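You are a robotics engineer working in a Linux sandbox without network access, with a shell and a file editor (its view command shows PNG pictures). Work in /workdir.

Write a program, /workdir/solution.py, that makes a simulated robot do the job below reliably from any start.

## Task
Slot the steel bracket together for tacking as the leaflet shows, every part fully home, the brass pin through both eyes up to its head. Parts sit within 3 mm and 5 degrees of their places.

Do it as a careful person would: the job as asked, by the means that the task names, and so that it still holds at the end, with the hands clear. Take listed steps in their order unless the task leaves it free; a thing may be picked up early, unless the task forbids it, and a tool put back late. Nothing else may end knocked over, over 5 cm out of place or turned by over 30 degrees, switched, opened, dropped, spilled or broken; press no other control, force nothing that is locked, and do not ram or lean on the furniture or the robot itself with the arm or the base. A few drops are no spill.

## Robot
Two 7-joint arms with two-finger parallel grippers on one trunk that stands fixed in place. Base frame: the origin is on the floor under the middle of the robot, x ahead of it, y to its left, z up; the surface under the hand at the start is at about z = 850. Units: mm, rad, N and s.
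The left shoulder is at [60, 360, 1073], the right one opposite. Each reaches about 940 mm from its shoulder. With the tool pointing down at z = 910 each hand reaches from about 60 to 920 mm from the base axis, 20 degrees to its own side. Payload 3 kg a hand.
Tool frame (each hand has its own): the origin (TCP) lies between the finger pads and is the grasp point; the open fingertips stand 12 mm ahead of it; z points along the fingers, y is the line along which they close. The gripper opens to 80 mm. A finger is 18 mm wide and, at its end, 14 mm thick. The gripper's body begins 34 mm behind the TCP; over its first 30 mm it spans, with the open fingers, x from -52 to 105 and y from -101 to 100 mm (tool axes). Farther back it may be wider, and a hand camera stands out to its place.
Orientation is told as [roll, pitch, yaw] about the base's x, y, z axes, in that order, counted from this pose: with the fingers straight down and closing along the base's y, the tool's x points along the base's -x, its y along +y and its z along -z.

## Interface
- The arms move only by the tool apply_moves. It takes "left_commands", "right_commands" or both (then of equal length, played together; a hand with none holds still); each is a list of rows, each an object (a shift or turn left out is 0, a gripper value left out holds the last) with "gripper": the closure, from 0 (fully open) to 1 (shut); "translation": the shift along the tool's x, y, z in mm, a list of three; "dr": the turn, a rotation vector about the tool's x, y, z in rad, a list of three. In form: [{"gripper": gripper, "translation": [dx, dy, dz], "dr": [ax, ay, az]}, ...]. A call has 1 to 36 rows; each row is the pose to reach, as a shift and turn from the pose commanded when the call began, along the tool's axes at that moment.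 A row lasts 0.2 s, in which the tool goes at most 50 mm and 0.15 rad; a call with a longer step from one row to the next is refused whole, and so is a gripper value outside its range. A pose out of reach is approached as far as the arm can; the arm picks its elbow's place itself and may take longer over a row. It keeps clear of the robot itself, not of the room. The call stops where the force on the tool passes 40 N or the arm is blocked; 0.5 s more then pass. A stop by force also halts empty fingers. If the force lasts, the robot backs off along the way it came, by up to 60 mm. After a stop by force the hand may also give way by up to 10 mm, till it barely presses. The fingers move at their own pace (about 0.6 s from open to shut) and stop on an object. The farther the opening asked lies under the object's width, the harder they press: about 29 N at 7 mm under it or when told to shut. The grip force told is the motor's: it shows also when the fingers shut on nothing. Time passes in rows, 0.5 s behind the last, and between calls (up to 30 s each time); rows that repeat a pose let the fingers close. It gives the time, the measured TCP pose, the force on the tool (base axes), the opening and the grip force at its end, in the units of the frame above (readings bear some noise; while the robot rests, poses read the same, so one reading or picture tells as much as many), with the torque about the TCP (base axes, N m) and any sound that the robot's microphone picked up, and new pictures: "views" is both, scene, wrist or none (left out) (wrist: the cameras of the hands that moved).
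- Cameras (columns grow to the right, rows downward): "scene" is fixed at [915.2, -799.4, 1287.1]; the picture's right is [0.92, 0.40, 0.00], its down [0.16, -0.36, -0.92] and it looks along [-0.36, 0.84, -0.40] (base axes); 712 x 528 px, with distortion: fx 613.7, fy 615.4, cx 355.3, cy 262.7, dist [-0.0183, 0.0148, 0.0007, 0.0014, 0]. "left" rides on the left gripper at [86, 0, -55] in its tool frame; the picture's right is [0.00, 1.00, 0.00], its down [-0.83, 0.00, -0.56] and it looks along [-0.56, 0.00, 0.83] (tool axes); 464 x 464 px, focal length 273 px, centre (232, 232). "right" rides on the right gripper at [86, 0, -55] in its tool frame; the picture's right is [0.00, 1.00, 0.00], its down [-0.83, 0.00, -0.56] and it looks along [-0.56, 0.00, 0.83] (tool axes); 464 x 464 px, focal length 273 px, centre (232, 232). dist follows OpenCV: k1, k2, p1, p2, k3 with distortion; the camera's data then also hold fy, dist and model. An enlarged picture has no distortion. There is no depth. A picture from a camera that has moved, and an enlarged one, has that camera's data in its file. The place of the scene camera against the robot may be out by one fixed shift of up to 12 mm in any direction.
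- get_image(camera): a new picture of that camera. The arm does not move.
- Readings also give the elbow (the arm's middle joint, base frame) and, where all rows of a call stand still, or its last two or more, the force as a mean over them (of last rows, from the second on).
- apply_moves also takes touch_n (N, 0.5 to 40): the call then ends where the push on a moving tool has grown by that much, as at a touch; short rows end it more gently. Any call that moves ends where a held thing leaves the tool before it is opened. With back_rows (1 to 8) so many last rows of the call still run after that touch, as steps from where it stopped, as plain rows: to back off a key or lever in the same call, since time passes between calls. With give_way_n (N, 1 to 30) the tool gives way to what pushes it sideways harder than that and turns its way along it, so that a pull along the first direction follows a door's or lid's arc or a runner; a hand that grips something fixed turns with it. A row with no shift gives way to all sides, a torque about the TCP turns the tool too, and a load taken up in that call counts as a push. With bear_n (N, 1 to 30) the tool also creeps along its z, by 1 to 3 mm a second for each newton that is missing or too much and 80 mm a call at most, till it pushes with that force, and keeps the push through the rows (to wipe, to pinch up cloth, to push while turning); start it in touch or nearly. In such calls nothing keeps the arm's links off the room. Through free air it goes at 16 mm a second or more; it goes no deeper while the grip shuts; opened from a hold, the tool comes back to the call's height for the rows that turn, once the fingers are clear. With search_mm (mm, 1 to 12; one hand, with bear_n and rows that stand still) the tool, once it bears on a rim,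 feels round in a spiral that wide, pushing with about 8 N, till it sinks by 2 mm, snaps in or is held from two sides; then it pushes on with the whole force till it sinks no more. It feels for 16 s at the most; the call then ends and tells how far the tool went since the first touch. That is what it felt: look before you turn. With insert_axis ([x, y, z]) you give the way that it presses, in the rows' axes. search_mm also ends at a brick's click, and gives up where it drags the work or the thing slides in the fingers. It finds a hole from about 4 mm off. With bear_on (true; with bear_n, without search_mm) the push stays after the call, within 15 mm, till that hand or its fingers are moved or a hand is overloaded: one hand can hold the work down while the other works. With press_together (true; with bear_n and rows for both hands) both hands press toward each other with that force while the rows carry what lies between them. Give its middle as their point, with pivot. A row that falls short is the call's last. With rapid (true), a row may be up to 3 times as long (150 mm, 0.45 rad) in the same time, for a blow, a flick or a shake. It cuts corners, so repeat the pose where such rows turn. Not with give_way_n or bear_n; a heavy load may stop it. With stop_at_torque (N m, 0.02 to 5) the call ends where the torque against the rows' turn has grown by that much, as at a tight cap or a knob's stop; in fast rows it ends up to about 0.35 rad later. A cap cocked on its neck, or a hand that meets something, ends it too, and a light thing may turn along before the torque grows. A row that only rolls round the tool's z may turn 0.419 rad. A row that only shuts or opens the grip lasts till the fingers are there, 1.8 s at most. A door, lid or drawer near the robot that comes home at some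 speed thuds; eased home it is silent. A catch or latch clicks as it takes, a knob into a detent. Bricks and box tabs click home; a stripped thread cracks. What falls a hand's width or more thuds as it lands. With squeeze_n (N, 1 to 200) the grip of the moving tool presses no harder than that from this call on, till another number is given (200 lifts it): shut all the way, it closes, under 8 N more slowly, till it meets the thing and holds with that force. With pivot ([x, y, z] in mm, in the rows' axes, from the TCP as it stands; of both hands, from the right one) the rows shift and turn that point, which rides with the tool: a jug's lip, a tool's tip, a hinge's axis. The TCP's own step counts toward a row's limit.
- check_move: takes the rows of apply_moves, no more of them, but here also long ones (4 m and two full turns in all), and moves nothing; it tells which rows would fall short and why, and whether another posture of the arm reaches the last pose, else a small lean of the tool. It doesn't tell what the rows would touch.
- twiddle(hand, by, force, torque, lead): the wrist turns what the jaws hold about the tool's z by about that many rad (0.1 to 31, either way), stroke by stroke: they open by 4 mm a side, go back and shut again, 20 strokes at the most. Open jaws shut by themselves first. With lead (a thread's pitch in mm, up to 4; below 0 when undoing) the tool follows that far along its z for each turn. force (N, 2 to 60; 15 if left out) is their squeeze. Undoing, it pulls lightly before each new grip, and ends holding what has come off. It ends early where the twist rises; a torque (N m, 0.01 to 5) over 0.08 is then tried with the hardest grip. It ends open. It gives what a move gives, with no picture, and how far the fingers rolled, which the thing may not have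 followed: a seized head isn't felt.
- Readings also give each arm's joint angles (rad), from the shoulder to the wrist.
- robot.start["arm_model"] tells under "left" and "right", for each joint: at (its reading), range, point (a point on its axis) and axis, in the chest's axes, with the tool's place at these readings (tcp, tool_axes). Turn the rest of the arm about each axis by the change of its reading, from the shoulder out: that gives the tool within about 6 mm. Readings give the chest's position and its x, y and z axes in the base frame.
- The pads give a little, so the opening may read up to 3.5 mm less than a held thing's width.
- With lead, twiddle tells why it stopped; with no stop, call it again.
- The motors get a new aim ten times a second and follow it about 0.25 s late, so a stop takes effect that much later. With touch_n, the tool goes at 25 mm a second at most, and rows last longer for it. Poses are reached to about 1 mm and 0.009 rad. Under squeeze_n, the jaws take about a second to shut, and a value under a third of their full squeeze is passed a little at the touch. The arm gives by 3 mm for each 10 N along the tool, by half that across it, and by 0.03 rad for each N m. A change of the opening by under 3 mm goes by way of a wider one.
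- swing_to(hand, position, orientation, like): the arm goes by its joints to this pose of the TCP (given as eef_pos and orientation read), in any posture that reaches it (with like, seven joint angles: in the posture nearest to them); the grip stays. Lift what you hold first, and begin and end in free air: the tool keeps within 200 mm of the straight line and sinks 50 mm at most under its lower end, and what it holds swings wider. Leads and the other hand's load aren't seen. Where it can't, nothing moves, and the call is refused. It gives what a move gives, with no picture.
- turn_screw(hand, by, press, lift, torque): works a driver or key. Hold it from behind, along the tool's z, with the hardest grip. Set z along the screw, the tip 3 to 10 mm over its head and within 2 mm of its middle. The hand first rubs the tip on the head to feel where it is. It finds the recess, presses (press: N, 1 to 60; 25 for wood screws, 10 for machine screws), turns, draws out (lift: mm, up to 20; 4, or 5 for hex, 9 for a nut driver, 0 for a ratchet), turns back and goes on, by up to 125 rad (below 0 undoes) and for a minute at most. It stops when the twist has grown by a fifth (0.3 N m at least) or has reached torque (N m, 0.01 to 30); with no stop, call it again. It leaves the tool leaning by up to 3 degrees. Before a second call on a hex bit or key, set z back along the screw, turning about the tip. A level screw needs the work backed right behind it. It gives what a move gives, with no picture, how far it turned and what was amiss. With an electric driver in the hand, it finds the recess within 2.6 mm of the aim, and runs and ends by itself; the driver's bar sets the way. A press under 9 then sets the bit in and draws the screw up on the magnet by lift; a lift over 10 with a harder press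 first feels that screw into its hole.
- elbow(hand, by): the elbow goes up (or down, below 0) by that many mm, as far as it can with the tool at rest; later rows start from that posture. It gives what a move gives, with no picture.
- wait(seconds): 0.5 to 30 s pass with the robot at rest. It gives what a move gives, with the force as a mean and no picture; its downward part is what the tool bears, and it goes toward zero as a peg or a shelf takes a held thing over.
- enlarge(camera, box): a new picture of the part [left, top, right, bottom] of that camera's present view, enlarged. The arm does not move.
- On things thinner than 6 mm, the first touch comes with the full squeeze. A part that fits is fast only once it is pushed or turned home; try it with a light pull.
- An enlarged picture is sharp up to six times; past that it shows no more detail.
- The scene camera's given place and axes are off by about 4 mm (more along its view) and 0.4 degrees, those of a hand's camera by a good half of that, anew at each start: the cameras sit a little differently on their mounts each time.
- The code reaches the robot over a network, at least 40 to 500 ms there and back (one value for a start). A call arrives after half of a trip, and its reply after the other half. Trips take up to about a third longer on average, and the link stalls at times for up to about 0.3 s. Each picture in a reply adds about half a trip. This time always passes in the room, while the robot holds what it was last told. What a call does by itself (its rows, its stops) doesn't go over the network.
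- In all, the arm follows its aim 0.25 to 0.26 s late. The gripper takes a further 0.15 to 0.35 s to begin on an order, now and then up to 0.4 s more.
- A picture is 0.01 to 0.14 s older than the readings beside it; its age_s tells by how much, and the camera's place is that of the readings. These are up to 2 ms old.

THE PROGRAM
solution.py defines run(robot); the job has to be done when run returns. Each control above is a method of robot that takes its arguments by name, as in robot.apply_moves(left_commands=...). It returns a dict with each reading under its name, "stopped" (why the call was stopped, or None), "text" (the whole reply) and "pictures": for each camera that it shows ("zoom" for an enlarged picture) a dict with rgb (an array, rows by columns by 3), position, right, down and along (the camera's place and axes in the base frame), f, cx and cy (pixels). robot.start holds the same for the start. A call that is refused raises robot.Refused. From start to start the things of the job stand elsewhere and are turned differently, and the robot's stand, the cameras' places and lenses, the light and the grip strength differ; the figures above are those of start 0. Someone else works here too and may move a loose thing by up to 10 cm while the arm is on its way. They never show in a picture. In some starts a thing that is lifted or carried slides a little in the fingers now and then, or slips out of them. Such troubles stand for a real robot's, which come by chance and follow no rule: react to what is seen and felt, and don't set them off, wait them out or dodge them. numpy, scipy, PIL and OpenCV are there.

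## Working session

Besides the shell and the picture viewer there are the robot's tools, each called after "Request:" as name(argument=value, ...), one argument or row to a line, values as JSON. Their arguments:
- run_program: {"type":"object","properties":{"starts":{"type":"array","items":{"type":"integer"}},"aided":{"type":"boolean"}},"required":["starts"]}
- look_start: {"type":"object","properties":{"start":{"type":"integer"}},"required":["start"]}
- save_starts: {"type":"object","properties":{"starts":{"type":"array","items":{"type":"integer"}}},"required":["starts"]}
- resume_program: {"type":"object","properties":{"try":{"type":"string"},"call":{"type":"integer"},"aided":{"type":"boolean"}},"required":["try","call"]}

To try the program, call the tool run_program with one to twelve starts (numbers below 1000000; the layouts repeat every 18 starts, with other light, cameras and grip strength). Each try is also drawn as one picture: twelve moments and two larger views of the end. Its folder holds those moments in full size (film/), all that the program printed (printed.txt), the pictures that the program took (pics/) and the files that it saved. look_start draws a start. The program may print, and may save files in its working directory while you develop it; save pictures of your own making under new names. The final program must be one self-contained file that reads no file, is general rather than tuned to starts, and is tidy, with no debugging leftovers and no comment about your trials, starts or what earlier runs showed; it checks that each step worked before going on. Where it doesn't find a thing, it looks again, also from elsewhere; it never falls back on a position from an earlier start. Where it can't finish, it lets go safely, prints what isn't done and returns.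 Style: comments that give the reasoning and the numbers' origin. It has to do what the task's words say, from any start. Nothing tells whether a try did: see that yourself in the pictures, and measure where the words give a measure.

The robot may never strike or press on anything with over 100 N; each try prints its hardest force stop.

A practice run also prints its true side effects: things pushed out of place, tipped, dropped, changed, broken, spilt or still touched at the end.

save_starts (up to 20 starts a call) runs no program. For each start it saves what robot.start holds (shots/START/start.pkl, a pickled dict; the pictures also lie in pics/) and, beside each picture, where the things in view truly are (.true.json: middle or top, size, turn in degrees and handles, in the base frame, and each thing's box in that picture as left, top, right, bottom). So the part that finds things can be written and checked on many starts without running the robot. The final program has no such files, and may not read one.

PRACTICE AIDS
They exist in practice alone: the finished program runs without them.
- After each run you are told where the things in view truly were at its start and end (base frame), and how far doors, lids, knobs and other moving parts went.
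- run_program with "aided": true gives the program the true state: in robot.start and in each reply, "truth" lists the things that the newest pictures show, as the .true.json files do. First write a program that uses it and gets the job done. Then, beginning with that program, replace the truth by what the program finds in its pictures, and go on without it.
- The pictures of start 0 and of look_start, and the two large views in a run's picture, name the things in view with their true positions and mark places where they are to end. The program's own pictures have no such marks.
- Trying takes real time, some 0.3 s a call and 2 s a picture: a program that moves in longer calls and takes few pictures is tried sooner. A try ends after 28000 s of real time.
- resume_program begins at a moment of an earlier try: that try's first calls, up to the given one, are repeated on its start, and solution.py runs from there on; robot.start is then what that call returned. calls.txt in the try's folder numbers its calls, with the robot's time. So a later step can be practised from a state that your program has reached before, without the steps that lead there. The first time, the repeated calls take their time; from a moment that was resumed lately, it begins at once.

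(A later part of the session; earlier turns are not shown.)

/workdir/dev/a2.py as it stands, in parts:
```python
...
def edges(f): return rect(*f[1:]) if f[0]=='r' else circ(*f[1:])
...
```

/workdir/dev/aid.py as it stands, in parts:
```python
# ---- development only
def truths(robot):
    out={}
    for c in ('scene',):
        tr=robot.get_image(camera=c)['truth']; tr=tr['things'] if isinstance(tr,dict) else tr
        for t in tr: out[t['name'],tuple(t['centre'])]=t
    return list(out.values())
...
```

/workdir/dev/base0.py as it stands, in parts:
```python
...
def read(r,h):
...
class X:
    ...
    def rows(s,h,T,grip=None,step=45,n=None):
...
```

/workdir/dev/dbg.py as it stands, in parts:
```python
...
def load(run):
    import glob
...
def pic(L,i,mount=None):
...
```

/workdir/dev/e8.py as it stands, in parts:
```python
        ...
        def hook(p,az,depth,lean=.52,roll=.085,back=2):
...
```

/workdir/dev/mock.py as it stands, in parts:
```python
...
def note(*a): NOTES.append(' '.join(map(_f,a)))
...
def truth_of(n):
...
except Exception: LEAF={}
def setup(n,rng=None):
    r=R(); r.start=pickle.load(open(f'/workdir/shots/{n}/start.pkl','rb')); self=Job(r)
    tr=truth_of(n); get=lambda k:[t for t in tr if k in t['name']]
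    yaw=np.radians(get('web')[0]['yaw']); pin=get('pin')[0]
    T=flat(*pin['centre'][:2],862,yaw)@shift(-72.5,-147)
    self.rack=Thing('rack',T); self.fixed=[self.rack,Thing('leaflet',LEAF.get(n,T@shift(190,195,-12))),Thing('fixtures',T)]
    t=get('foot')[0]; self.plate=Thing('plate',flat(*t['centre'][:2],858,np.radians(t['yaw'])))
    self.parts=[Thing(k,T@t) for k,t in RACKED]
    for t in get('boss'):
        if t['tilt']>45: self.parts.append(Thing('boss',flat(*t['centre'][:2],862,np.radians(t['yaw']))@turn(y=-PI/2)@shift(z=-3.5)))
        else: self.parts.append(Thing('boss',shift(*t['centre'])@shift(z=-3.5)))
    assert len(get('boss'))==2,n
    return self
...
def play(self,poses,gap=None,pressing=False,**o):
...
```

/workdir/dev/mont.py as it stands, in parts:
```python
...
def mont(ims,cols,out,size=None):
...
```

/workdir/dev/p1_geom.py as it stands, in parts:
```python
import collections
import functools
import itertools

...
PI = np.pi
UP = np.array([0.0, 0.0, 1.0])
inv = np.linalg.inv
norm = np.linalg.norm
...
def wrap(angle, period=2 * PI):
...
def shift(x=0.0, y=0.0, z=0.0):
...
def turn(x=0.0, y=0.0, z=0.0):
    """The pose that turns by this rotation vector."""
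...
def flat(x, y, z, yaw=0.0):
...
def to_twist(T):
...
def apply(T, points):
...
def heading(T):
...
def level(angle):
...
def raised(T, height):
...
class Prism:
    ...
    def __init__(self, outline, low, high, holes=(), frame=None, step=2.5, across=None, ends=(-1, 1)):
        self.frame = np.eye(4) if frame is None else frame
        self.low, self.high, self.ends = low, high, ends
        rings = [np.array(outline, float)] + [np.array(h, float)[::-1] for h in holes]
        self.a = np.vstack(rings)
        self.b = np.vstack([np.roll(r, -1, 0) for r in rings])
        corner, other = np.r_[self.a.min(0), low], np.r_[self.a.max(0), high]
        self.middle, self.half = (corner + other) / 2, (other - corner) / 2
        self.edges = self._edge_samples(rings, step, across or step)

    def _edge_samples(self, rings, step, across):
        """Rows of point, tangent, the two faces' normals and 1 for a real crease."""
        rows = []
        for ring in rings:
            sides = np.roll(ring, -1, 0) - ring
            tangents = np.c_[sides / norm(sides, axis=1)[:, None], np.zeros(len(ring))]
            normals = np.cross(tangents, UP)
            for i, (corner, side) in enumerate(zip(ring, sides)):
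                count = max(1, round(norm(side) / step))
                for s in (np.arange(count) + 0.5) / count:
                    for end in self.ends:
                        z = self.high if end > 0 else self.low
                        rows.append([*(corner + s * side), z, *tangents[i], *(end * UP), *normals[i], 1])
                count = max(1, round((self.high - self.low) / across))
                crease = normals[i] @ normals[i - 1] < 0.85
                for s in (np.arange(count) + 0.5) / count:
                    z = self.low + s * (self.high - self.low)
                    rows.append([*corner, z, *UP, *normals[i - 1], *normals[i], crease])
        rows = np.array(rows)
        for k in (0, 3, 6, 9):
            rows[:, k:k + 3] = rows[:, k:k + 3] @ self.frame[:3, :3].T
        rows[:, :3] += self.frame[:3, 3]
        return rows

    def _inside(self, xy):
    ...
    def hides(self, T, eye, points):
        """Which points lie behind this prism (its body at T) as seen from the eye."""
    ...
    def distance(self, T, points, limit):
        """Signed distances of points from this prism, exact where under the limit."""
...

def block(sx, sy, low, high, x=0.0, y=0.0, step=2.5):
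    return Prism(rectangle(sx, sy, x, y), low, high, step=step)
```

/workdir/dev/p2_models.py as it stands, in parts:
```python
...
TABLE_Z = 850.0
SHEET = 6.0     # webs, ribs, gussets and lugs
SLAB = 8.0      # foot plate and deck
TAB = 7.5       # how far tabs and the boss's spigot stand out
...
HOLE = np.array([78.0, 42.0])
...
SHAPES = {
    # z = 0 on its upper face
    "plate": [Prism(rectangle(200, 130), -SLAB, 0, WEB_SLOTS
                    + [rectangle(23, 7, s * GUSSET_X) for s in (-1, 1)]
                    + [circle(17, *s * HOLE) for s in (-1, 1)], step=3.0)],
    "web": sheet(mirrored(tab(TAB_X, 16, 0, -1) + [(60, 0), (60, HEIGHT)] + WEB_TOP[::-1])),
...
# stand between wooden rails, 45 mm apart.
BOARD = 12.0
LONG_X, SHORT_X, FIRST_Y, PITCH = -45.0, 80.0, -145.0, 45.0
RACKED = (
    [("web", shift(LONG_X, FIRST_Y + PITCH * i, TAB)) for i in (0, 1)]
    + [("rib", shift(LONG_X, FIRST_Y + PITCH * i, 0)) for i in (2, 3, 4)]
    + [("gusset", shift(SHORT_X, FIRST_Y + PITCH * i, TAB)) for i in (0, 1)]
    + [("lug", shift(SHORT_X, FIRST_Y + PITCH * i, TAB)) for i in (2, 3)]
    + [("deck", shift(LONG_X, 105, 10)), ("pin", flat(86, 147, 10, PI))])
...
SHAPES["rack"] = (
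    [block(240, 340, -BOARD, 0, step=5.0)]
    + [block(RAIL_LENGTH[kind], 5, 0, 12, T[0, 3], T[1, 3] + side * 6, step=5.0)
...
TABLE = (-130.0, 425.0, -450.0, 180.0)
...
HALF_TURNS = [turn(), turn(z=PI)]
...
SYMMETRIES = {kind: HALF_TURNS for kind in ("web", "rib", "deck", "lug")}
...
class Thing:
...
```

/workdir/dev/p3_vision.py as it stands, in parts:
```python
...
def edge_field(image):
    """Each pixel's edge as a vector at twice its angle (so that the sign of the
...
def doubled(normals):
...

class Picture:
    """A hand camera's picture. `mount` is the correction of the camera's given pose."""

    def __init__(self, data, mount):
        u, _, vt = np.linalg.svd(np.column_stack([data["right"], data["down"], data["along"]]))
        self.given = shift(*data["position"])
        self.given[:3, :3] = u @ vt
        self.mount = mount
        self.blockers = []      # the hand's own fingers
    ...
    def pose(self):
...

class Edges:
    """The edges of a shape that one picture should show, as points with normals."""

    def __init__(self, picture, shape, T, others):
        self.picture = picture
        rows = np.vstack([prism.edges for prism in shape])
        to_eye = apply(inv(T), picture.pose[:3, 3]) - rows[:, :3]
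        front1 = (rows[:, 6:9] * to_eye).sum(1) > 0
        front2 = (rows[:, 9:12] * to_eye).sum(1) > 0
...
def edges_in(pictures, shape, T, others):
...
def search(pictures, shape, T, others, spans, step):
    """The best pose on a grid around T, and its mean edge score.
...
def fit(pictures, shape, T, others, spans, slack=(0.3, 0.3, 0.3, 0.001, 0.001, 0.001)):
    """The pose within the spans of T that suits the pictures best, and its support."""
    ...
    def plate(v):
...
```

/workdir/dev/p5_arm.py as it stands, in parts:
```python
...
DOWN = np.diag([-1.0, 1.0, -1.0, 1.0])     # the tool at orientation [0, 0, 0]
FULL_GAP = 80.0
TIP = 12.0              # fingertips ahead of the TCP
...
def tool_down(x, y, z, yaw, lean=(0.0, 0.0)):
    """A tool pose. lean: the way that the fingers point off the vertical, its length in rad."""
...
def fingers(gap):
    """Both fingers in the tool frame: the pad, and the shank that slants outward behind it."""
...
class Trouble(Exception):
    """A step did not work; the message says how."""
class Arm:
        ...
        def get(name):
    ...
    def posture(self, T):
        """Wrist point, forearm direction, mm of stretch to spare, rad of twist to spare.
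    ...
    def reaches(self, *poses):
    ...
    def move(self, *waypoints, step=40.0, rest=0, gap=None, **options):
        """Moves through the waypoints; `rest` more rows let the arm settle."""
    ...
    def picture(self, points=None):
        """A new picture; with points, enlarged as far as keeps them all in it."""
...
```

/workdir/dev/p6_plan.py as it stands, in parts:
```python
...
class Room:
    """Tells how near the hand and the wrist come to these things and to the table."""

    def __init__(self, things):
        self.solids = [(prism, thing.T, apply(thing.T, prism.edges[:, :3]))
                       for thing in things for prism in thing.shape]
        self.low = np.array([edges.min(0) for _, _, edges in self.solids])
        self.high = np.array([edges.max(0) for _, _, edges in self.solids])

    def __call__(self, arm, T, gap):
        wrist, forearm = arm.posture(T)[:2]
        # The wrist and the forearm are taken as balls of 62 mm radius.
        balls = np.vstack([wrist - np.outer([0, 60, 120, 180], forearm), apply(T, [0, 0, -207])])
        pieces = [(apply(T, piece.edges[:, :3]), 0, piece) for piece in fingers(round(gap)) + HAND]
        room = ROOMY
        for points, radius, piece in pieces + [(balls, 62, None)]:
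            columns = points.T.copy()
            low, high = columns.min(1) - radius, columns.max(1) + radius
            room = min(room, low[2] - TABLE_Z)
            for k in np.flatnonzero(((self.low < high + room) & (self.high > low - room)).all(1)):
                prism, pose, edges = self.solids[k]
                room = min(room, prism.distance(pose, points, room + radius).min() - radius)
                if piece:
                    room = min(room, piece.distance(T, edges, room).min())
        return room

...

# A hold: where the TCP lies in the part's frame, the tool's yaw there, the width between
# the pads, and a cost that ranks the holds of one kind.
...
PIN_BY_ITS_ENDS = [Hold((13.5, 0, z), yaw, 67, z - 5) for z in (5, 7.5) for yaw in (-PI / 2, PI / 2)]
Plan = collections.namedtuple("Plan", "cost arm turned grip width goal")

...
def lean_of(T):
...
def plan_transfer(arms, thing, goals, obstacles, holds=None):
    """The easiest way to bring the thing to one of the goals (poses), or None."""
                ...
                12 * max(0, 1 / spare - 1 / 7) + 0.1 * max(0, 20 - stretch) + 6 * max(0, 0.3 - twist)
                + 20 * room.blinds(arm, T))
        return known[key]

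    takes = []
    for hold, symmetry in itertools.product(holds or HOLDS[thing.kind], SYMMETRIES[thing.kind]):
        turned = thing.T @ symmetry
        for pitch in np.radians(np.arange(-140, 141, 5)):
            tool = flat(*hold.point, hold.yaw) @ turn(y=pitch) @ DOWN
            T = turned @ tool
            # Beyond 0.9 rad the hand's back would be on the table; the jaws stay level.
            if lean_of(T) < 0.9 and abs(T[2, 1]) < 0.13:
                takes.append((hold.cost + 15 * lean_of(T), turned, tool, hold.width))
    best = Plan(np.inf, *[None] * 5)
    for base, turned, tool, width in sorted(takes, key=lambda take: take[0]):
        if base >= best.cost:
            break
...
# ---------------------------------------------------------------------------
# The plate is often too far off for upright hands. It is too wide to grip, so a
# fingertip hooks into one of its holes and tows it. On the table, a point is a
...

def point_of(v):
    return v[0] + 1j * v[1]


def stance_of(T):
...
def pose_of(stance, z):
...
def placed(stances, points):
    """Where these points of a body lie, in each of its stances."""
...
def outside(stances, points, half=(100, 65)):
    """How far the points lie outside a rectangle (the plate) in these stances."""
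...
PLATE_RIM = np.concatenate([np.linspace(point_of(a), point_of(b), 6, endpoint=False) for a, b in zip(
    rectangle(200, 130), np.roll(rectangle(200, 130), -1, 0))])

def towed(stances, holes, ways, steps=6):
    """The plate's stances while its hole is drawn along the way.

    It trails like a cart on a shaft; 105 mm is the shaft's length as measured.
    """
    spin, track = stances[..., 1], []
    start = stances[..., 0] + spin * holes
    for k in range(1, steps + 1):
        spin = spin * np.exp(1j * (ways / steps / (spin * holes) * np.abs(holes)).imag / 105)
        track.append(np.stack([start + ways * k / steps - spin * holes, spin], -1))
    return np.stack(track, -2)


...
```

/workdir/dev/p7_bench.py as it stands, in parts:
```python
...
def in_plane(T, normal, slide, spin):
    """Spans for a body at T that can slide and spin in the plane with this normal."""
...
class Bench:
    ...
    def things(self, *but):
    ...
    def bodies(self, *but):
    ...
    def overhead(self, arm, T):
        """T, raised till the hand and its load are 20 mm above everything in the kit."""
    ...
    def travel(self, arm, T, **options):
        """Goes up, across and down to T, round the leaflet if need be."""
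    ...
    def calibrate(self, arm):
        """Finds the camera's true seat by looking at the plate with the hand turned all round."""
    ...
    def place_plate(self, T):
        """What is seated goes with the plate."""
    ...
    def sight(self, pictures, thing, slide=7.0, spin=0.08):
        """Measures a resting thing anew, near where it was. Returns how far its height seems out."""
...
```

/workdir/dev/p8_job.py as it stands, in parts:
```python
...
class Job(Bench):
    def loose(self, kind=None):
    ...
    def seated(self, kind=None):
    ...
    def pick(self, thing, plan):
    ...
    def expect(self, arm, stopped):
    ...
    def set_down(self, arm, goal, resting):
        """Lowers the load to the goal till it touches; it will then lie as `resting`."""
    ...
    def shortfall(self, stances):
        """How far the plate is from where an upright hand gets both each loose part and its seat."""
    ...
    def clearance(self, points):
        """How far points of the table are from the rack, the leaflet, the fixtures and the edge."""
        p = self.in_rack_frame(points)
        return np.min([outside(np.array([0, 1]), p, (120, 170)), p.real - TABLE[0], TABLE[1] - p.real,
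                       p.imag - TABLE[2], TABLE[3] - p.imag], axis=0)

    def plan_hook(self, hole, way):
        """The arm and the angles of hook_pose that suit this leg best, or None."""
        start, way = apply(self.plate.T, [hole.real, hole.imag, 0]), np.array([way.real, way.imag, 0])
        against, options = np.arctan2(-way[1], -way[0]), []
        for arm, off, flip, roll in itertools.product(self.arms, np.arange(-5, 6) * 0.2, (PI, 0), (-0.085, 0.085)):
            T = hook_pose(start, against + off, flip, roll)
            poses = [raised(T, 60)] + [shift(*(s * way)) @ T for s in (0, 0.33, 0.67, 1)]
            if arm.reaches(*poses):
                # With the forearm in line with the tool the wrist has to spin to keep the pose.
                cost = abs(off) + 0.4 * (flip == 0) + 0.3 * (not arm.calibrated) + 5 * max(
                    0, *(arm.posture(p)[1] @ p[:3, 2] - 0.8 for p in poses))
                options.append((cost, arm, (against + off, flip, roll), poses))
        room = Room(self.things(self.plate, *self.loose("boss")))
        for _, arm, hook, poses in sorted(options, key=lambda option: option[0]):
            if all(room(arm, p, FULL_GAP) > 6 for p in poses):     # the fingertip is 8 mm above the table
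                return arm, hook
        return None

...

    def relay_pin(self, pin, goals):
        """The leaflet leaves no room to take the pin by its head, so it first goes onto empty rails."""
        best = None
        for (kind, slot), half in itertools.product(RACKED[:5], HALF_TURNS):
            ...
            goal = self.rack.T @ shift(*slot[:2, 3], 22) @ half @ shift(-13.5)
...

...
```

```bash
cd /workdir/dev; python3 - <<'E'
s=open('p6_plan.py').read()
a=s.index('# A hold:'); b=s.index('Plan = collections')
s=s[:a]+'''# A hold: the TCP's place in the part's frame with y along the jaws' closing line, the width
# between the pads, and a cost that ranks the holds of one kind.
Hold = collections.namedtuple("Hold", "frame width cost")
HOLDS = {
    # The pads end 12 mm under the TCP and are flat up to 7 mm above it.
    "web": [Hold(shift(z=39), SHEET, 0)],
    "rib": [Hold(shift(z=38), SHEET, 0)],
    # No finger fits between a gusset and the webs, so it is held beyond their ends.
    "gusset": [Hold(flat(7, 0, 23, yaw), SHEET, 0) for yaw in (0, PI)],
    "lug": [Hold(shift(z=35), SHEET, 0)],
    # Off its middle, so that the fingertips pass between two ribs.
    "deck": [Hold(shift(x, 0, 7), 56, 0) for x in (-15, 15)],
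    # A leaning hand needs a higher hold; those beside the axis suit a boss on its side.
    "boss": [Hold(shift(z=14), 24, 0), Hold(shift(z=17.5), 24, 3)]
    + [Hold(shift(x, 0, 10.5), 24, 6) for x in (-5, 5)],
    # By the head, best with the point toward the camera.
    "pin": [Hold(flat(-12, 0, 2, PI), 20, 0), Hold(shift(-12, 0, 2), 20, 12)],
}
PIN_BY_ITS_ENDS = [Hold(flat(13.5, 0, z, yaw), 67, z - 5) for z in (5, 7.5) for yaw in (-PI / 2, PI / 2)]
BOSS_BY_ITS_ENDS = [Hold(shift(z=3) @ turn(x=side * PI / 2) @ shift(z=5), 21, 3) for side in (-1, 1)]
'''+s[b:]
s=s.replace("tool = flat(*hold.point, hold.yaw) @ turn(y=pitch) @ DOWN","tool = hold.frame @ turn(y=pitch) @ DOWN")
a=s.index('# The plate is often too far'); b=s.index('def point_of')
s=s[:a]+'''# The plate is often too far off for upright hands. It is too wide to grip, so it
# is slid: both fingertips rake it by an edge, or one hooks into a hole and tows it.
# On the table a point is a complex number, and a stance is a pair of them: a middle
# and a unit turn.
# ---------------------------------------------------------------------------
EASY_REACH = 750.0      # from the shoulder; an upright hand gets to 765 at carrying height


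'''+s[b:]
a=s.index('def towed(')
s=s[:a]+'''# The legs: the point that is drawn and its way, both in the plate's frame, and 1 for a hook.
# A rake keeps the plate straight within a quarter radian of the edge's normal. A hook creeps
# out over some 200 mm, and would jackknife the plate if it pushed.
LEGS = np.array(
    [(edge, -edge / abs(edge) * length * np.exp(1j * off), 0)
     for edge in (100, -100, 65j, -65j) for length in (40, 90, 150) for off in (-0.25, 0, 0.25)]
    + [(hole, hole / abs(hole) * length * np.exp(1j * off), 1)
       for hole in (point_of(HOLE), -point_of(HOLE)) for length in (50, 100) for off in np.arange(-6, 7) * 0.3])


def towed(stances, legs, steps=6):
    """The plate's stances along a leg. Hooked, it trails like a cart on a shaft of 105 mm, as measured."""
    spin, track = stances[..., 1], []
    points, ways, hooks = legs[..., 0], legs[..., 1] * spin, legs[..., 2].real
    start = stances[..., 0] + spin * points
    for k in range(1, steps + 1):
        spin = spin * np.exp(1j * hooks * (ways / steps / (spin * points) * np.abs(points)).imag / 105)
        track.append(np.stack([start + ways * k / steps - spin * points, spin], -1))
    return np.stack(track, -2)


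def towing_pose(plate, leg, off, lean, flip, roll):
    """The open hand's pose at the start of a leg, for the plate at this pose.

    It leans against the way; off turns it from there, flip puts its camera on the upper side.
    """
    point, way, hooks = leg
    against = np.angle(-way if hooks else point) + off
    R = tool_down(0, 0, 0, against + flip, lean * level(against)) @ turn(x=roll)
    corners = apply(R, [[x, y, TIP] for x in (-9, 9) for y in (-47.25, 47.25)])
    lowest = corners[corners[:, 2] < corners[:, 2].min() + 0.1].mean(0)
    # A hook sinks deepest 4 mm short of the hole's middle; a rake starts 8 mm behind the edge.
    aside = -4 * level(against) if hooks else 8 * level(against) + (2.8 - SLAB) * UP
    return plate @ shift(point.real, point.imag) @ shift(*(aside - lowest)) @ R
'''
open('p6_plan.py','w').write(s)

s=open('p8_job.py').read()
a=s.index('    def plan_hook'); b=s.index('    def relay_pin')
s=s[:a]+'''    def plan_leg(self, leg):
        """The arm and the angles of towing_pose that suit this leg best, or None."""
        way = self.plate.T[:3, :2] @ [leg[1].real, leg[1].imag]
        # A hook's roll lifts the other finger 7 mm clear.
        choices = ((np.arange(-5, 6) * 0.2, [0.52], (PI, 0), (-0.085, 0.085)) if leg[2]
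                   else ([0], (0.1, 0.3, 0.5), (PI, 0), [0]))
        options = []
        for arm, angles in itertools.product(self.arms, itertools.product(*choices)):
            T = towing_pose(self.plate.T, leg, *angles)
            poses = [raised(T, 60)] + [shift(*(s * way)) @ T for s in (0, 0.33, 0.67, 1)]
            if arm.reaches(*poses):
                # With the forearm in line with the tool the wrist has to spin to keep the pose.
                cost = abs(angles[0]) + angles[1] + 0.4 * (angles[2] == 0) + 0.3 * (not arm.calibrated) + 5 * max(
                    0, *(arm.posture(p)[1] @ p[:3, 2] - 0.8 for p in poses))
                options.append((cost, arm, angles, poses))
        now = stance_of(self.plate.T)
        room = Room(self.things(self.plate, *(b for b in self.loose("boss") if outside(now, point_of(b.place)) < 25)),
                    table=False)
        for _, arm, angles, poses in sorted(options, key=lambda option: option[0]):
            if all(room(arm, p, FULL_GAP) > 6 for p in poses):
                return arm, angles
        return None

    def plan_tow(self):
        """The first leg with its arm and angles, and the plate's whole track; None if it may or must stay."""
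        now = stance_of(self.plate.T)
        least = self.clearance(placed(now, PLATE_RIM)).min()
        if self.seated("boss") or (self.shortfall(now) < 0 and least > 10):
            return None
        planned = functools.lru_cache(lambda k: self.plan_leg(LEGS[k]))
        bosses = np.array([point_of(boss.place) for boss in self.loose("boss")])
        tracks, chosen = now[None, None], np.zeros((1, 0), int)
        # A beam search: every leg is tried on the 200 best tracks so far.
        for _ in range(8):
            n, k = np.indices((len(tracks), len(LEGS))).reshape(2, -1)
            (middle, spin), (points, ways, hooks) = tracks[n, -1].T, LEGS[k].T
            points, slack = middle + spin * points, 0.8 * hooks.real
            # The hand leans against the way, and gains up to 110 mm of reach if that is outward.
            fine = np.any([np.abs(out) < EASY_REACH + 110 * np.cos(np.maximum(np.abs(np.angle(-spin * ways / out)) - slack, 0))
                           for out in (points - point_of(arm.shoulder) for arm in self.arms)], axis=0)
            fine &= (hooks != 0) | (outside(stance_of(self.rack.T), points, RACK_HALF) > 45)
            if chosen.size:
                fine &= np.isin(chosen[n, 0], [first for first in np.unique(chosen[:, 0]) if planned(first)])
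            n, k = n[fine], k[fine]
            legs = towed(tracks[n, -1], LEGS[k])
            room = self.clearance(placed(legs, PLATE_RIM)).min(-1)
            fine = room.min(1) > min(20, least - 2)
            tracks, chosen = np.concatenate([tracks[n], legs], axis=1)[fine], np.c_[chosen[n], k][fine]
            lack = np.maximum(self.shortfall(tracks[:, -1]) + 15, 30 - room[fine, -1])
            in_the_way = (outside(tracks[:, :, None], bosses).min(1) < 30).sum(1)
            order = np.argsort(np.maximum(lack, -20) + 100 * in_the_way + 10 * LEGS[chosen, 2].real.sum(1))
            for i in order[lack[order] < 0]:
                if planned(chosen[i, 0]):
                    return (LEGS[chosen[i, 0]], *planned(chosen[i, 0])), tracks[i]
            cells = np.round(tracks[order, -1] * [1 / 15, 4])
            keep = order[np.sort(np.unique(cells, axis=0, return_index=True)[1])[:200]]
            tracks, chosen = tracks[keep], chosen[keep]
        return None

    def tow(self, leg, arm, angles):
        """Slides the plate along one leg."""
        self.calibrate(arm)
        note("hook", arm.side, np.round(leg), np.array(angles))
        self.travel(arm, self.overhead(arm, towing_pose(self.plate.T, leg, *angles)), gap=FULL_GAP, rest=3)
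        self.sight([arm.picture()], self.plate)
        T, before = towing_pose(self.plate.T, leg, *angles), stance_of(self.plate.T)
        # The plate slides under 5 to 8 N; about twice that keeps a hook in its hole.
        options = dict(bear_n=13, insert_axis=(-T[2, :3]).tolist()) if leg[2] else {}
        self.expect(arm, arm.move(self.overhead(arm, T), raised(T, 4 if leg[2] else 0), step=8, touch_n=6))
        if leg[2]:
            arm.play([arm.aim] * 6, **options)
        note("hooked", T[2, 3] - arm.pose[2, 3], arm.force)
        start, idle = point_of(arm.pose[:2, 3]), 0 if leg[2] else 7
        way = before[1] * leg[1] * (1 + idle / abs(leg[1]))
        stopped = arm.move(shift(way.real, way.imag) @ arm.aim, step=5, **options)
        note("towed", T[2, 3] - arm.pose[2, 3], arm.force, stopped)
        share = max(0, abs(point_of(arm.pose[:2, 3]) - start) - idle) / abs(leg[1])
        self.place_plate(pose_of(towed(before, leg * [1, share, 1])[-1], TABLE_Z + SLAB))
        back = -way / abs(way) * idle
        clear = shift(back.real, back.imag) @ arm.aim
        self.expect(arm, arm.move(clear, raised(clear, 30), self.overhead(arm, raised(clear, 80)), step=20, rest=3))
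        self.sight([arm.picture()], self.plate, 20, 0.2)

    def free_spots(self, boss, track, margin):
        """Bare spots of the table for the boss, this far from the rack and the plate's track; the best first."""
        x, y = np.meshgrid(np.arange(TABLE[0], TABLE[1], 15), np.arange(TABLE[2], TABLE[3], 15))
        local = (x + 1j * y).ravel()
        spots = placed(stance_of(self.rack.T), local)
        free = (self.clearance(spots) > margin) & (outside(track[:, None], spots).min(0) > margin + 12)
        for other in self.loose("boss"):
            free &= (other is boss) | (np.abs(spots - point_of(other.place)) > margin + 25)
        # It is best where an upright hand can take it on to the plate, away from tall things.
        onward = np.min([np.maximum(np.abs(spots - point_of(arm.shoulder)), abs(track[-1, 0] - point_of(arm.shoulder)))
                         for arm in self.arms], axis=0)
        awkward = np.max([onward + 25 - EASY_REACH, local.real + 120 - TABLE[1], local.imag + 100 - TABLE[3]], axis=0)
        cost = np.abs(spots - point_of(boss.place)) + 30 * np.maximum(awkward, 0)
        found = []
        for spot in spots[free][np.argsort(cost[free])]:
            spot = np.array([spot.real, spot.imag, TABLE_Z])
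            if (norm((spot - boss.place)[:2]) > 40 and all(norm(spot - other) > 50 for other in found)
                    and self.bare(spot)):
                found.append(spot)
                yield spot

    def park(self, boss, track):
        """Stands the boss upright on the table, clear of the plate's track."""
        def stand(thing, spot):
            # It would tip at 0.6 rad, so one that lay on its side may be let go 0.25 aslant.
            goals = [shift(*spot) @ turn(z=yaw) @ shift(z=8 * abs(tilt)) @ turn(y=tilt) @ shift(z=TAB)
                     for yaw in np.arange(24) * PI / 12 for tilt in ([0] if thing.T[2, 2] > 0.8 else [-0.25, 0.25])]
            return plan_transfer(self.arms, thing, goals, self.things(boss))
        for spot in itertools.islice(self.free_spots(boss, track, 32), 6):
            plan = stand(boss, spot)
            if plan:
                note("park", plan.arm.side, plan.cost, spot, lean_of(plan.turned @ inv(plan.grip)))
                self.pick(boss, plan)
                return self.set_down(plan.arm, plan.goal, shift(*spot + TAB * UP))
        # With no room for a leaning hand, it is first laid in the open, its top toward the arm.
        for spot in itertools.islice(self.free_spots(boss, track, 50), 6):
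            bearing = min(self.arms, key=lambda arm: arm.distance(spot)).bearing(spot)
            for off in (0, 0.7, -0.7):
                lying = flat(*spot + 12 * UP, bearing + off) @ turn(y=-PI / 2)
                plan = stand(Thing("boss", lying), spot) and plan_transfer(
                    self.arms, boss, [lying @ symmetry for symmetry in SYMMETRIES["boss"]], self.things(boss),
                    HOLDS["boss"] + BOSS_BY_ITS_ENDS)
                if plan:
                    note("park lying", plan.arm.side, plan.cost, spot, plan.width)
                    self.pick(boss, plan)
                    return self.set_down(plan.arm, plan.goal, lying)
        raise Trouble("there is no way to move a boss aside")

    def make_room(self):
        """Gets the plate within reach, and the bosses off it and out of its way."""
        for _ in range(14):
            leg, track = self.plan_tow() or (None, stance_of(self.plate.T)[None])
            # A boss is 12 mm in radius; the fingers that take it need some 15 more.
            bosses = [b for b in self.loose("boss") if outside(track, point_of(b.place)).min() < (25 if leg else 16)]
            if bosses:
                self.park(min(bosses, key=lambda b: min(arm.distance(b.place) for arm in self.arms)), track)
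            elif leg:
                self.tow(*leg)
            else:
                return
        raise Trouble("the plate could not be brought within reach")

'''+s[b:]
s=s.replace("outside(np.array([0, 1]), p, (120, 170))","outside(np.array([0, 1]), p, RACK_HALF)")
open('p8_job.py','w').write(s)
s=open('p6_plan.py').read()
s=s.replace('''    def __init__(self, things):
        self.solids''','''    def __init__(self, things, table=True):
        self.floor = TABLE_Z if table else -np.inf
        self.solids''').replace("room = min(room, low[2] - TABLE_Z)","room = min(room, low[2] - self.floor)")
open('p6_plan.py','w').write(s)
s=open('p2_models.py').read()
s=s.replace("BOARD = 12.0\n","BOARD = 12.0\nRACK_HALF = (120.0, 170.0)\n").replace("block(240, 340, -BOARD, 0, step=5.0)","block(2 * RACK_HALF[0], 2 * RACK_HALF[1], -BOARD, 0, step=5.0)")
open('p2_models.py','w').write(s)
for f in ('mock.py','aid.py'):
    s=open(f).read()
    s=s.replace("np.radians(t['yaw']))@turn(y=-PI/2)","np.radians(t['yaw'])+SIGN*PI/2)@turn(y=-PI/2)")
    s=s.replace("def setup(","import os; SIGN=int(os.environ.get('SIGN',1))\ndef setup(").replace("def truths(","SIGN=1\ndef truths(")
    open(f,'w').write(s)
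E
export OMP_NUM_THREADS=1 OPENBLAS_NUM_THREADS=1; (SIGN=1 timeout 400 python3 mock.py "[9,16,10]" v > /tmp/m0.txt 2>&1 & SIGN=-1 timeout 400 python3 mock.py "[9,16,5]" v > /tmp/m1.txt 2>&1; wait); cat /tmp/m0.txt /tmp/m1.txt | grep -v "PLAN [wrgdlp]" | cut -c1-150
```

```text
park lying right 7.79 [ 582.3 -410.8  850. ] 24
park right 5.21 [ 525.8 -210.3  850. ] 0.17
hook right [-78.-42.j  12.-99.j   1. +0.j] [0.  0.5 3.1 0.1]
hook right [100.+0.j -90.+0.j   0.+0.j] [0.  0.3 0.  0. ]
PLAN boss right 3.80 0.00
park right 22.18 [ 539.9 -411.6  850. ] 0.44
PLAN boss right 5.76 0.09
9 13 tows 2 parks 3 left 0 maxcost 18 plate [ 681. -243.] 390s room 99 reach 0 cpu 29 
park right 0.00 [ 614.8 -175.9  850. ] 0.00
PLAN boss right 3.70 0.00
park left 25.64 [ 392.  -122.9  850. ] 0.70
PLAN boss right 23.90 0.00
16 13 tows 0 parks 2 left 0 maxcost 24 plate [ 721. -233.] 351s room 99 reach 0 cpu 46 
park right 3.16 [ 522.1 -242.2  850. ] 0.09
hook right [-0. -65.j  0.+150.j  0.  +0.j] [0.  0.5 0.  0. ]
PLAN boss right 3.96 0.00
PLAN boss right 13.50 0.35
10 13 tows 1 parks 1 left 0 maxcost 22 plate [ 704. -215.] 341s room 99 reach 0 cpu 26 
park right 24.41 [ 525.8 -210.3  850. ] 0.70
park right 5.34 [ 482.6 -168.6  850. ] 0.17
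hook right [-78.-42.j  12.-99.j   1. +0.j] [0.  0.5 3.1 0.1]
hook right [ 100.+0.j -150.+0.j    0.+0.j] [0.  0.3 0.  0. ]
PLAN boss right 3.68 0.00
PLAN boss right 6.12 0.09
9 13 tows 2 parks 2 left 0 maxcost 18 plate [ 630. -274.] 373s room 99 reach 0 cpu 30 
park right 0.00 [ 614.8 -175.9  850. ] 0.00
PLAN boss right 3.70 0.00
park right 24.88 [ 392.  -122.9  850. ] 0.70
PLAN boss right 23.90 0.00
16 13 tows 0 parks 2 left 0 maxcost 24 plate [ 721. -233.] 337s room 99 reach 0 cpu 46 
park right 0.39 [460.2 -57.1 850. ] 0.00
hook right [ -0. -65.j -37.+145.j   0.  +0.j] [0.  0.3 0.  0. ]
hook right [ -0. -65.j -37.+145.j   0.  +0.j] [0.  0.1 0.  0. ]
hook right [-100.+0.j  150.+0.j    0.+0.j] [0.  0.3 3.1 0. ]
PLAN boss right 3.99 0.00
PLAN boss left 20.79 0.52
5 13 tows 3 parks 1 left 3 maxcost 21 plate [ 488. -214.] 383s room 99 reach 0 cpu 27 
```

```bash
cd /workdir/dev; python3 - <<'E'
from dbg import *
import os
S={}
for d in sorted(glob.glob('/workdir/runs/01[45]_*')):
    n=int(d.split('start')[1]); L=pickle.load(open(d+'/log.pkl','rb')); S[n]=[l for l in L if l['tag']=='survey']
pickle.dump(S,open('surv.pkl','wb')); print({n:len(v) for n,v in S.items()})
mont([l['rgb'] for n in (9,12) for l in S[n]],5,'/workdir/pics/v.png',(380,380))
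print([ (l['position'].round(),l['along'].round(2)) for l in S[9]])
E
```

```text
{0: 5, 1: 5, 16: 5, 2: 5, 3: 5, 9: 5, 12: 5, 4: 5, 7: 5, 8: 5}
[(array([ 412.,  160., 1252.]), array([ 0.26, -0.14, -0.95])), (array([ 579.,  164., 1228.]), array([ 0.4 , -0.15, -0.9 ])), (array([ 460.,  -69., 1248.]), array([ 0.24,  0.17, -0.96])), (array([ 495., -313., 1252.]), array([ 0.29,  0.03, -0.96])), (array([ 626., -202., 1227.]), array([ 0.42,  0.12, -0.9 ]))]
```

View /workdir/pics/v.png

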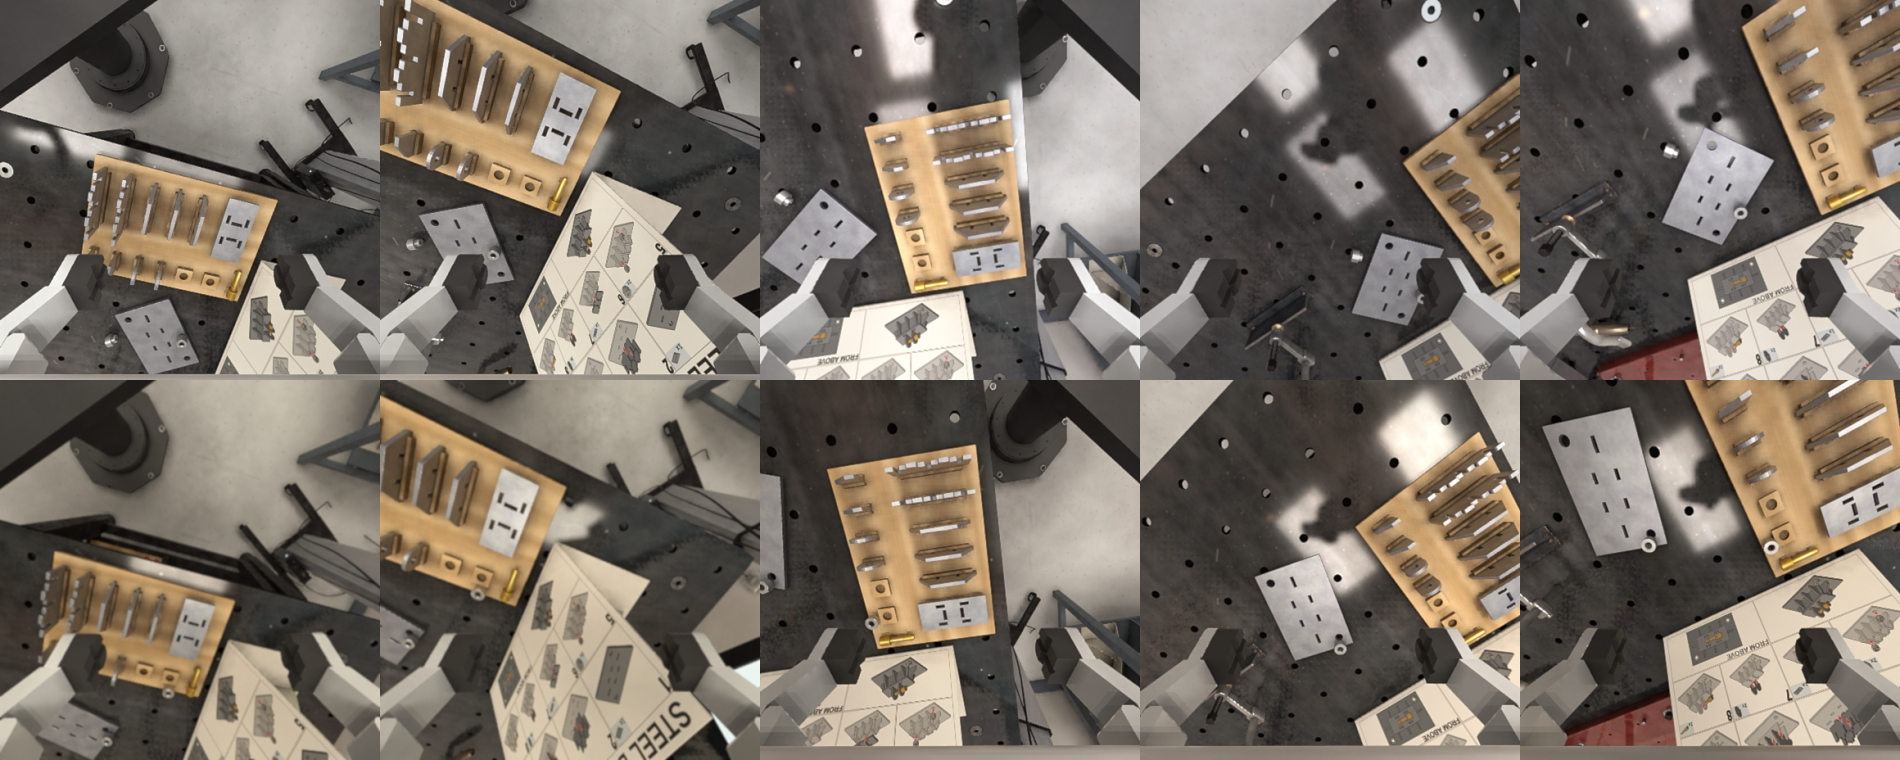

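```bash
cd /workdir/dev; python3 - <<'E'
s=open('p1_geom.py').read()
s=s.replace("import collections\n","import collections\nimport copy\n")
s=s.replace('''        rows = np.array(rows)
        for k in (0, 3, 6, 9):
            rows[:, k:k + 3] = rows[:, k:k + 3] @ self.frame[:3, :3].T
        rows[:, :3] += self.frame[:3, 3]
        return rows
''','''        return np.array(rows)

    def _move(self, T):
        self.frame, self.edges = T @ self.frame, self.edges.copy()
        for k in (0, 3, 6, 9):
            self.edges[:, k:k + 3] = self.edges[:, k:k + 3] @ T[:3, :3].T
        self.edges[:, :3] += T[:3, 3]
        return self

    def moved(self, T):
        return copy.copy(self)._move(T)
''')
s=s.replace('''        self.frame = np.eye(4) if frame is None else frame
''','')
s=s.replace('''        self.edges = self._edge_samples(rings, step, across or step)
''','''        self.frame, self.edges = np.eye(4), self._edge_samples(rings, step, across or step)
        if frame is not None:
            self._move(frame)
''')
s=s.replace('''def block(''','''def joined(bodies):
    """One shape of several bodies (a shape and its pose), in the frame of the first."""
    back = inv(bodies[0][1])
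    return [prism.moved(back @ T) for shape, T in bodies for prism in shape]


def block(''')
open('p1_geom.py','w').write(s)

s=open('p3_vision.py').read()
a=s.index('class Picture:'); b=s.index('class Edges:')
s=s[:a]+'''class View:
    """What a camera at this pose can show; blockers are the hand's own fingers."""

    def __init__(self, given, f, size, mount, blockers=()):
        self.given, self.mount = given, mount   # the pose as told, and its correction
        self.f, self.size, self.centre = f, np.array(size), np.array(size) / 2
        self.blockers = list(blockers)

    @property
    def pose(self):
        return self.given @ self.mount

    def project(self, points, pose=None):
        p = apply(inv(self.pose if pose is None else pose), points)
        return self.centre + self.f * p[..., :2] / np.maximum(p[..., 2:], 1.0)

    def shows(self, points, others=(), border=4):
        """Which points are inside the picture and not behind one of the other bodies."""
        uv, eye = self.project(points), self.pose[:3, 3]
        seen = ((uv > border) & (uv < self.size - border)).all(1)
        for shape, T in list(others) + self.blockers:
            for prism in shape:
                k = np.flatnonzero(seen)
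                seen[k] = ~prism.hides(T, eye, points[k])
        return seen


class Picture(View):
    def __init__(self, data, mount):
        u, _, vt = np.linalg.svd(np.column_stack([data["right"], data["down"], data["along"]]))
        given = shift(*data["position"])
        given[:3, :3] = u @ vt
        self.rgb = np.asarray(data["rgb"])
        super().__init__(given, float(data["f"]), self.rgb.shape[1::-1], mount)
        self.centre = np.array([data["cx"], data["cy"]], float)
        # The square root evens out the contrast of dark and light areas.
        self.image = cv2.GaussianBlur(16 * np.sqrt(self.rgb.astype(np.float32) + 4), (0, 0), 0.7)

    @functools.cached_property
    def field(self):
        return edge_field(self.image)

    def sample(self, uv, image=None):
        uv = uv.astype(np.float32) - 0.5     # pixel centres lie at half numbers
        return cv2.remap(self.image if image is None else image, uv[..., 0], uv[..., 1],
                         cv2.INTER_LINEAR, borderMode=cv2.BORDER_REPLICATE)


'''+s[b:]
open('p3_vision.py','w').write(s)
E
cat > p4_find.py <<'E'
# ---------------------------------------------------------------------------
# Finding things anywhere on the table. The pictures are laid on a level chart,
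# where what lies at the chart's height agrees between them and the lamps'
# reflections do not.
# ---------------------------------------------------------------------------
CELL = 2.0
CHART = np.stack(np.meshgrid(np.arange(200, 1100, CELL), np.arange(-620, 440, CELL)), -1)


def chart_points(z, thin=1):
    grid = CHART[::thin, ::thin]
    return np.dstack([grid, np.full(grid.shape[:2], z)])


def coverage(picture, z, others=()):
    """1 for the chart's cells that the picture shows, else 0."""
    points = chart_points(z, 2)
    seen = picture.shows(points.reshape(-1, 3), others).reshape(points.shape[:2]).astype(np.float32)
    return cv2.resize(cv2.erode(seen, np.ones((3, 3))), CHART.shape[1::-1], interpolation=cv2.INTER_NEAREST)


def peaks(score, apart, count):
    """The chart's best cells, at least this many mm apart."""
    score = score.copy()
    for _ in range(count):
        cell = np.unravel_index(score.argmax(), score.shape)
        if score[cell] <= 0:
            return
        yield cell
        score[norm(CHART - CHART[cell], axis=2) < apart] = 0


def scan(pictures, prism, z, count=3):
    """Likely poses of a prism, alike after half a turn, whose upper face is level at z."""
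    field, views = 0, 0.5
    for picture in pictures:
        seen = coverage(picture, z)
        field = field + edge_field(picture.sample(picture.project(chart_points(z)))) * seen[..., None]
        views = views + seen
    field = cv2.GaussianBlur(field / views[..., None], (0, 0), 1.3)
    outline = prism.edges[prism.edges[:, 8] > 0.5]
    radius = int(norm(outline[:, :2], axis=1).max() / CELL) + 2
    # From one yaw to the next, the outline moves by 3 cells at most.
    yaws, scores = np.linspace(0, PI, radius, endpoint=False), []
    for yaw in yaws:
        u, v = np.round(apply(turn(z=yaw), outline[:, :3])[:, :2] / CELL).astype(int).T + radius
        template = np.zeros((2 * radius + 1, 2 * radius + 1, 2), np.float32)
        np.add.at(template, (v, u), doubled(apply(turn(z=yaw), outline[:, 9:12])))
        scores.append(sum(cv2.filter2D(field[..., k], -1, template[..., k]) for k in (0, 1)))
    best = np.argmax(scores, axis=0)
    return [flat(*CHART[cell], z, yaws[best[cell]]) for cell in peaks(np.max(scores, axis=0), 20, count)]


def best_fit(pictures, shape, guesses, others, spans):
    """The best of the guesses and its support, each fitted in the picture that shows most of it.

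    One picture at a time, because a camera that is not yet calibrated puts them a few mm apart.
    """
    best = (None, 0.0)
    for T in guesses:
        sets = edges_in(pictures, shape, T, others)
        if sets:
            picture = max(sets, key=lambda e: np.minimum(e.scale, 1).sum()).picture
            best = max(best, fit([picture], shape, T, others, spans), key=lambda found: found[1])
    return best


def strange_spots(pictures, known, z, allowed, count):
    """Places at height z where the pictures agree on edges that the known bodies do not explain."""
    logs, views = 0, 0
    for picture in pictures:
        strength = norm(picture.field, axis=2)
        for k, (shape, T) in enumerate(known):
            for e in edges_in([picture], shape, T, known[:k] + known[k + 1:]):
                reach = e.normal[:, ::-1] * [1, -1] * 2.5 * e.scale[:, None]
                lines = np.round(np.stack([e.uv - reach, e.uv + reach], 1) - 0.5).astype(np.int32)
                cv2.polylines(strength, lines, False, 0, 3)
        density = cv2.GaussianBlur(picture.sample(picture.project(chart_points(z)), strength), (0, 0), 8 / CELL)
        # Small, far pictures count for less.
        weight = coverage(picture, z, known) * (picture.f / norm(chart_points(z) - picture.pose[:3, 3], axis=2)) ** 2
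        logs, views = logs + weight * np.log(density + 0.02), views + weight
    score = np.exp(logs / (views + 1e-6)) * (views > 0) * allowed
    return [np.r_[CHART[cell], z] for cell in peaks(score, 22, count)]


def resting_poses(kind):
    """The ways that a part can lie on the plane z = 0, its middle over the origin."""
    if kind == "boss":
        return [shift(z=TAB), shift(z=13.5) @ turn(x=PI)] + [
            flat(0, 0, 12, yaw) @ turn(y=PI / 2) @ shift(z=-3) for yaw in np.arange(16) * PI / 8]
    raise NotImplementedError


def recognise(pictures, kind, spot, floors, others, span):
    """The resting pose of such a part within the span of the spot that scores best, and its score."""
    best = (None, -np.inf)
    for floor, pose in itertools.product(floors, resting_poses(kind)):
        T = shift(*spot[:2], floor) @ pose
        best = max(best, search(pictures, SHAPES[kind], T, others, in_plane(T, UP, span, 0), 1.3),
                   key=lambda found: found[1])
    return best


E
cat > f1.py <<'E'
from dbg import *
import time
from mock import truth_of
S=pickle.load(open('surv.pkl','rb')); OUT={}
for n in sorted(S):
    t0=time.time()
    P=[pic(S[n],i,np.eye(4)) for i in range(5)]
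    tr=truth_of(n); get=lambda k:[t for t in tr if k in t['name']]
    yaw=np.radians(get('web')[0]['yaw']); R0=flat(*get('pin')[0]['centre'][:2],862,yaw)@shift(-72.5,-147)
    t=get('foot')[0]; P0=flat(*t['centre'][:2],858,np.radians(t['yaw']))
    kit=joined([(SHAPES['rack'],np.eye(4))]+[(SHAPES[k],T) for k,T in RACKED])
    g=scan(P,SHAPES['rack'][0],862,2); t1=time.time()
    qs=[best_fit(P,kit,[T@h],[],(8,8,0,0,0,.04)) for T in g for h in HALF_TURNS]
    R,q=max(qs,key=lambda f:f[1]); t2=time.time()
    g=scan(P,SHAPES['plate'][0],858,3)
    ps=[best_fit(P,SHAPES['plate'],[T],[(kit,R)],(8,8,0,0,0,.04)) for T in g]
    T,qp=max(ps,key=lambda f:f[1]); t3=time.time()
    e=to_twist(inv(P0)@T); e[5]=wrap(heading(T)-heading(P0),PI)
    ls=[]
    G=R@shift(190,200,-12)
    F,sc=search(P,SHAPES['leaflet'],G,[(kit,R)],(80,32,0,0,0,.1),4)
    F,ql=fit(P,SHAPES['leaflet'],F,[(kit,R)],(6,6,0,0,0,.02))
    OUT[n]=(R,T,F)
    print(n,'rack',to_twist(inv(R0)@R)[[0,1,5]].round(2),np.round([f[1] for f in qs],2),'plate',e[[0,1,5]].round(2),np.round([f[1] for f in ps],2),'leaf',to_twist(inv(R)@F)[[0,1,5]].round(2),round(sc,2),round(ql,2),np.round(np.diff([t0,t1,t2,t3,time.time()]),1),flush=True)
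pickle.dump(OUT,open('found.pkl','wb'))
E
python3 f1.py 2>&1 | tail -12
```

```text
0 rack [-0.22 -0.05 -0.  ] [0.25 0.69 0.3  0.25] plate [-22.49 380.24   0.63] [0.79 0.82 0.31] leaf [186.61 200.11   0.02] 0.56 0.56 [4.9 2.6 2.8 0.5]
1 rack [-0.78 -1.25 -0.  ] [0.22 0.58 0.28 0.32] plate [ 0.6   1.71 -0.02] [0.76 0.   0.  ] leaf [184.95 212.84   0.  ] 0.53 0.59 [4.6 2.8 2.6 0.5]
2 rack [5.64 1.52 0.  ] [0.26 0.64 0.32 0.28] plate [2.48 4.29 0.01] [0.88 0.   0.  ] leaf [167.41 206.67   0.01] 0.59 0.48 [4.9 2.9 2.7 0.5]
3 rack [-0.94 -1.62 -0.  ] [0.22 0.48 0.19 0.41] plate [-257.36 -273.68    1.53] [0.8  0.6  0.89] leaf [177.23 214.71  -0.02] 0.65 0.65 [5.1 3.1 3.1 0.7]
4 rack [-3.68  1.91  0.  ] [0.2  0.5  0.27 0.21] plate [0.11 1.37 0.  ] [0.73 0.   0.49] leaf [175.8  203.99  -0.  ] 0.64 0.48 [4.8 2.8 2.7 0.5]
7 rack [-0.56 -0.89 -0.  ] [0.24 0.67 0.25 0.45] plate [-1.14 -1.13  0.  ] [0.85 0.39 0.8 ] leaf [175.68 228.67   0.03] 0.65 0.73 [5.5 3.2 3.4 0.6]
8 rack [-0.93 -2.12 -0.  ] [0.25 0.56 0.3  0.33] plate [ 0.49 -2.9  -0.  ] [0.86 0.   0.5 ] leaf [175.38 206.17   0.  ] 0.64 0.54 [5.  2.9 3.5 0.6]
9 rack [0.93 0.52 0.  ] [0.28 0.53 0.28 0.26] plate [ 0.81  0.02 -0.01] [0.79 0.3  0.  ] leaf [224.34 189.92   0.  ] 0.67 0.69 [5.  3.1 4.  0.9]
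12 rack [ 1.49 -1.09  0.  ] [0.26 0.56 0.27 0.25] plate [ -15.66 -373.57    0.32] [0.77 0.78 0.  ] leaf [178.09 194.14   0.02] 0.65 0.54 [6.  3.1 3.  0.8]
16 rack [-0.09  0.12 -0.  ] [0.28 0.49 0.27 0.27] plate [-311.67 -108.5     0.86] [0.83 0.   0.85] leaf [176.64 206.2    0.  ] 0.68 0.63 [6.2 3.5 2.7 0.6]
```

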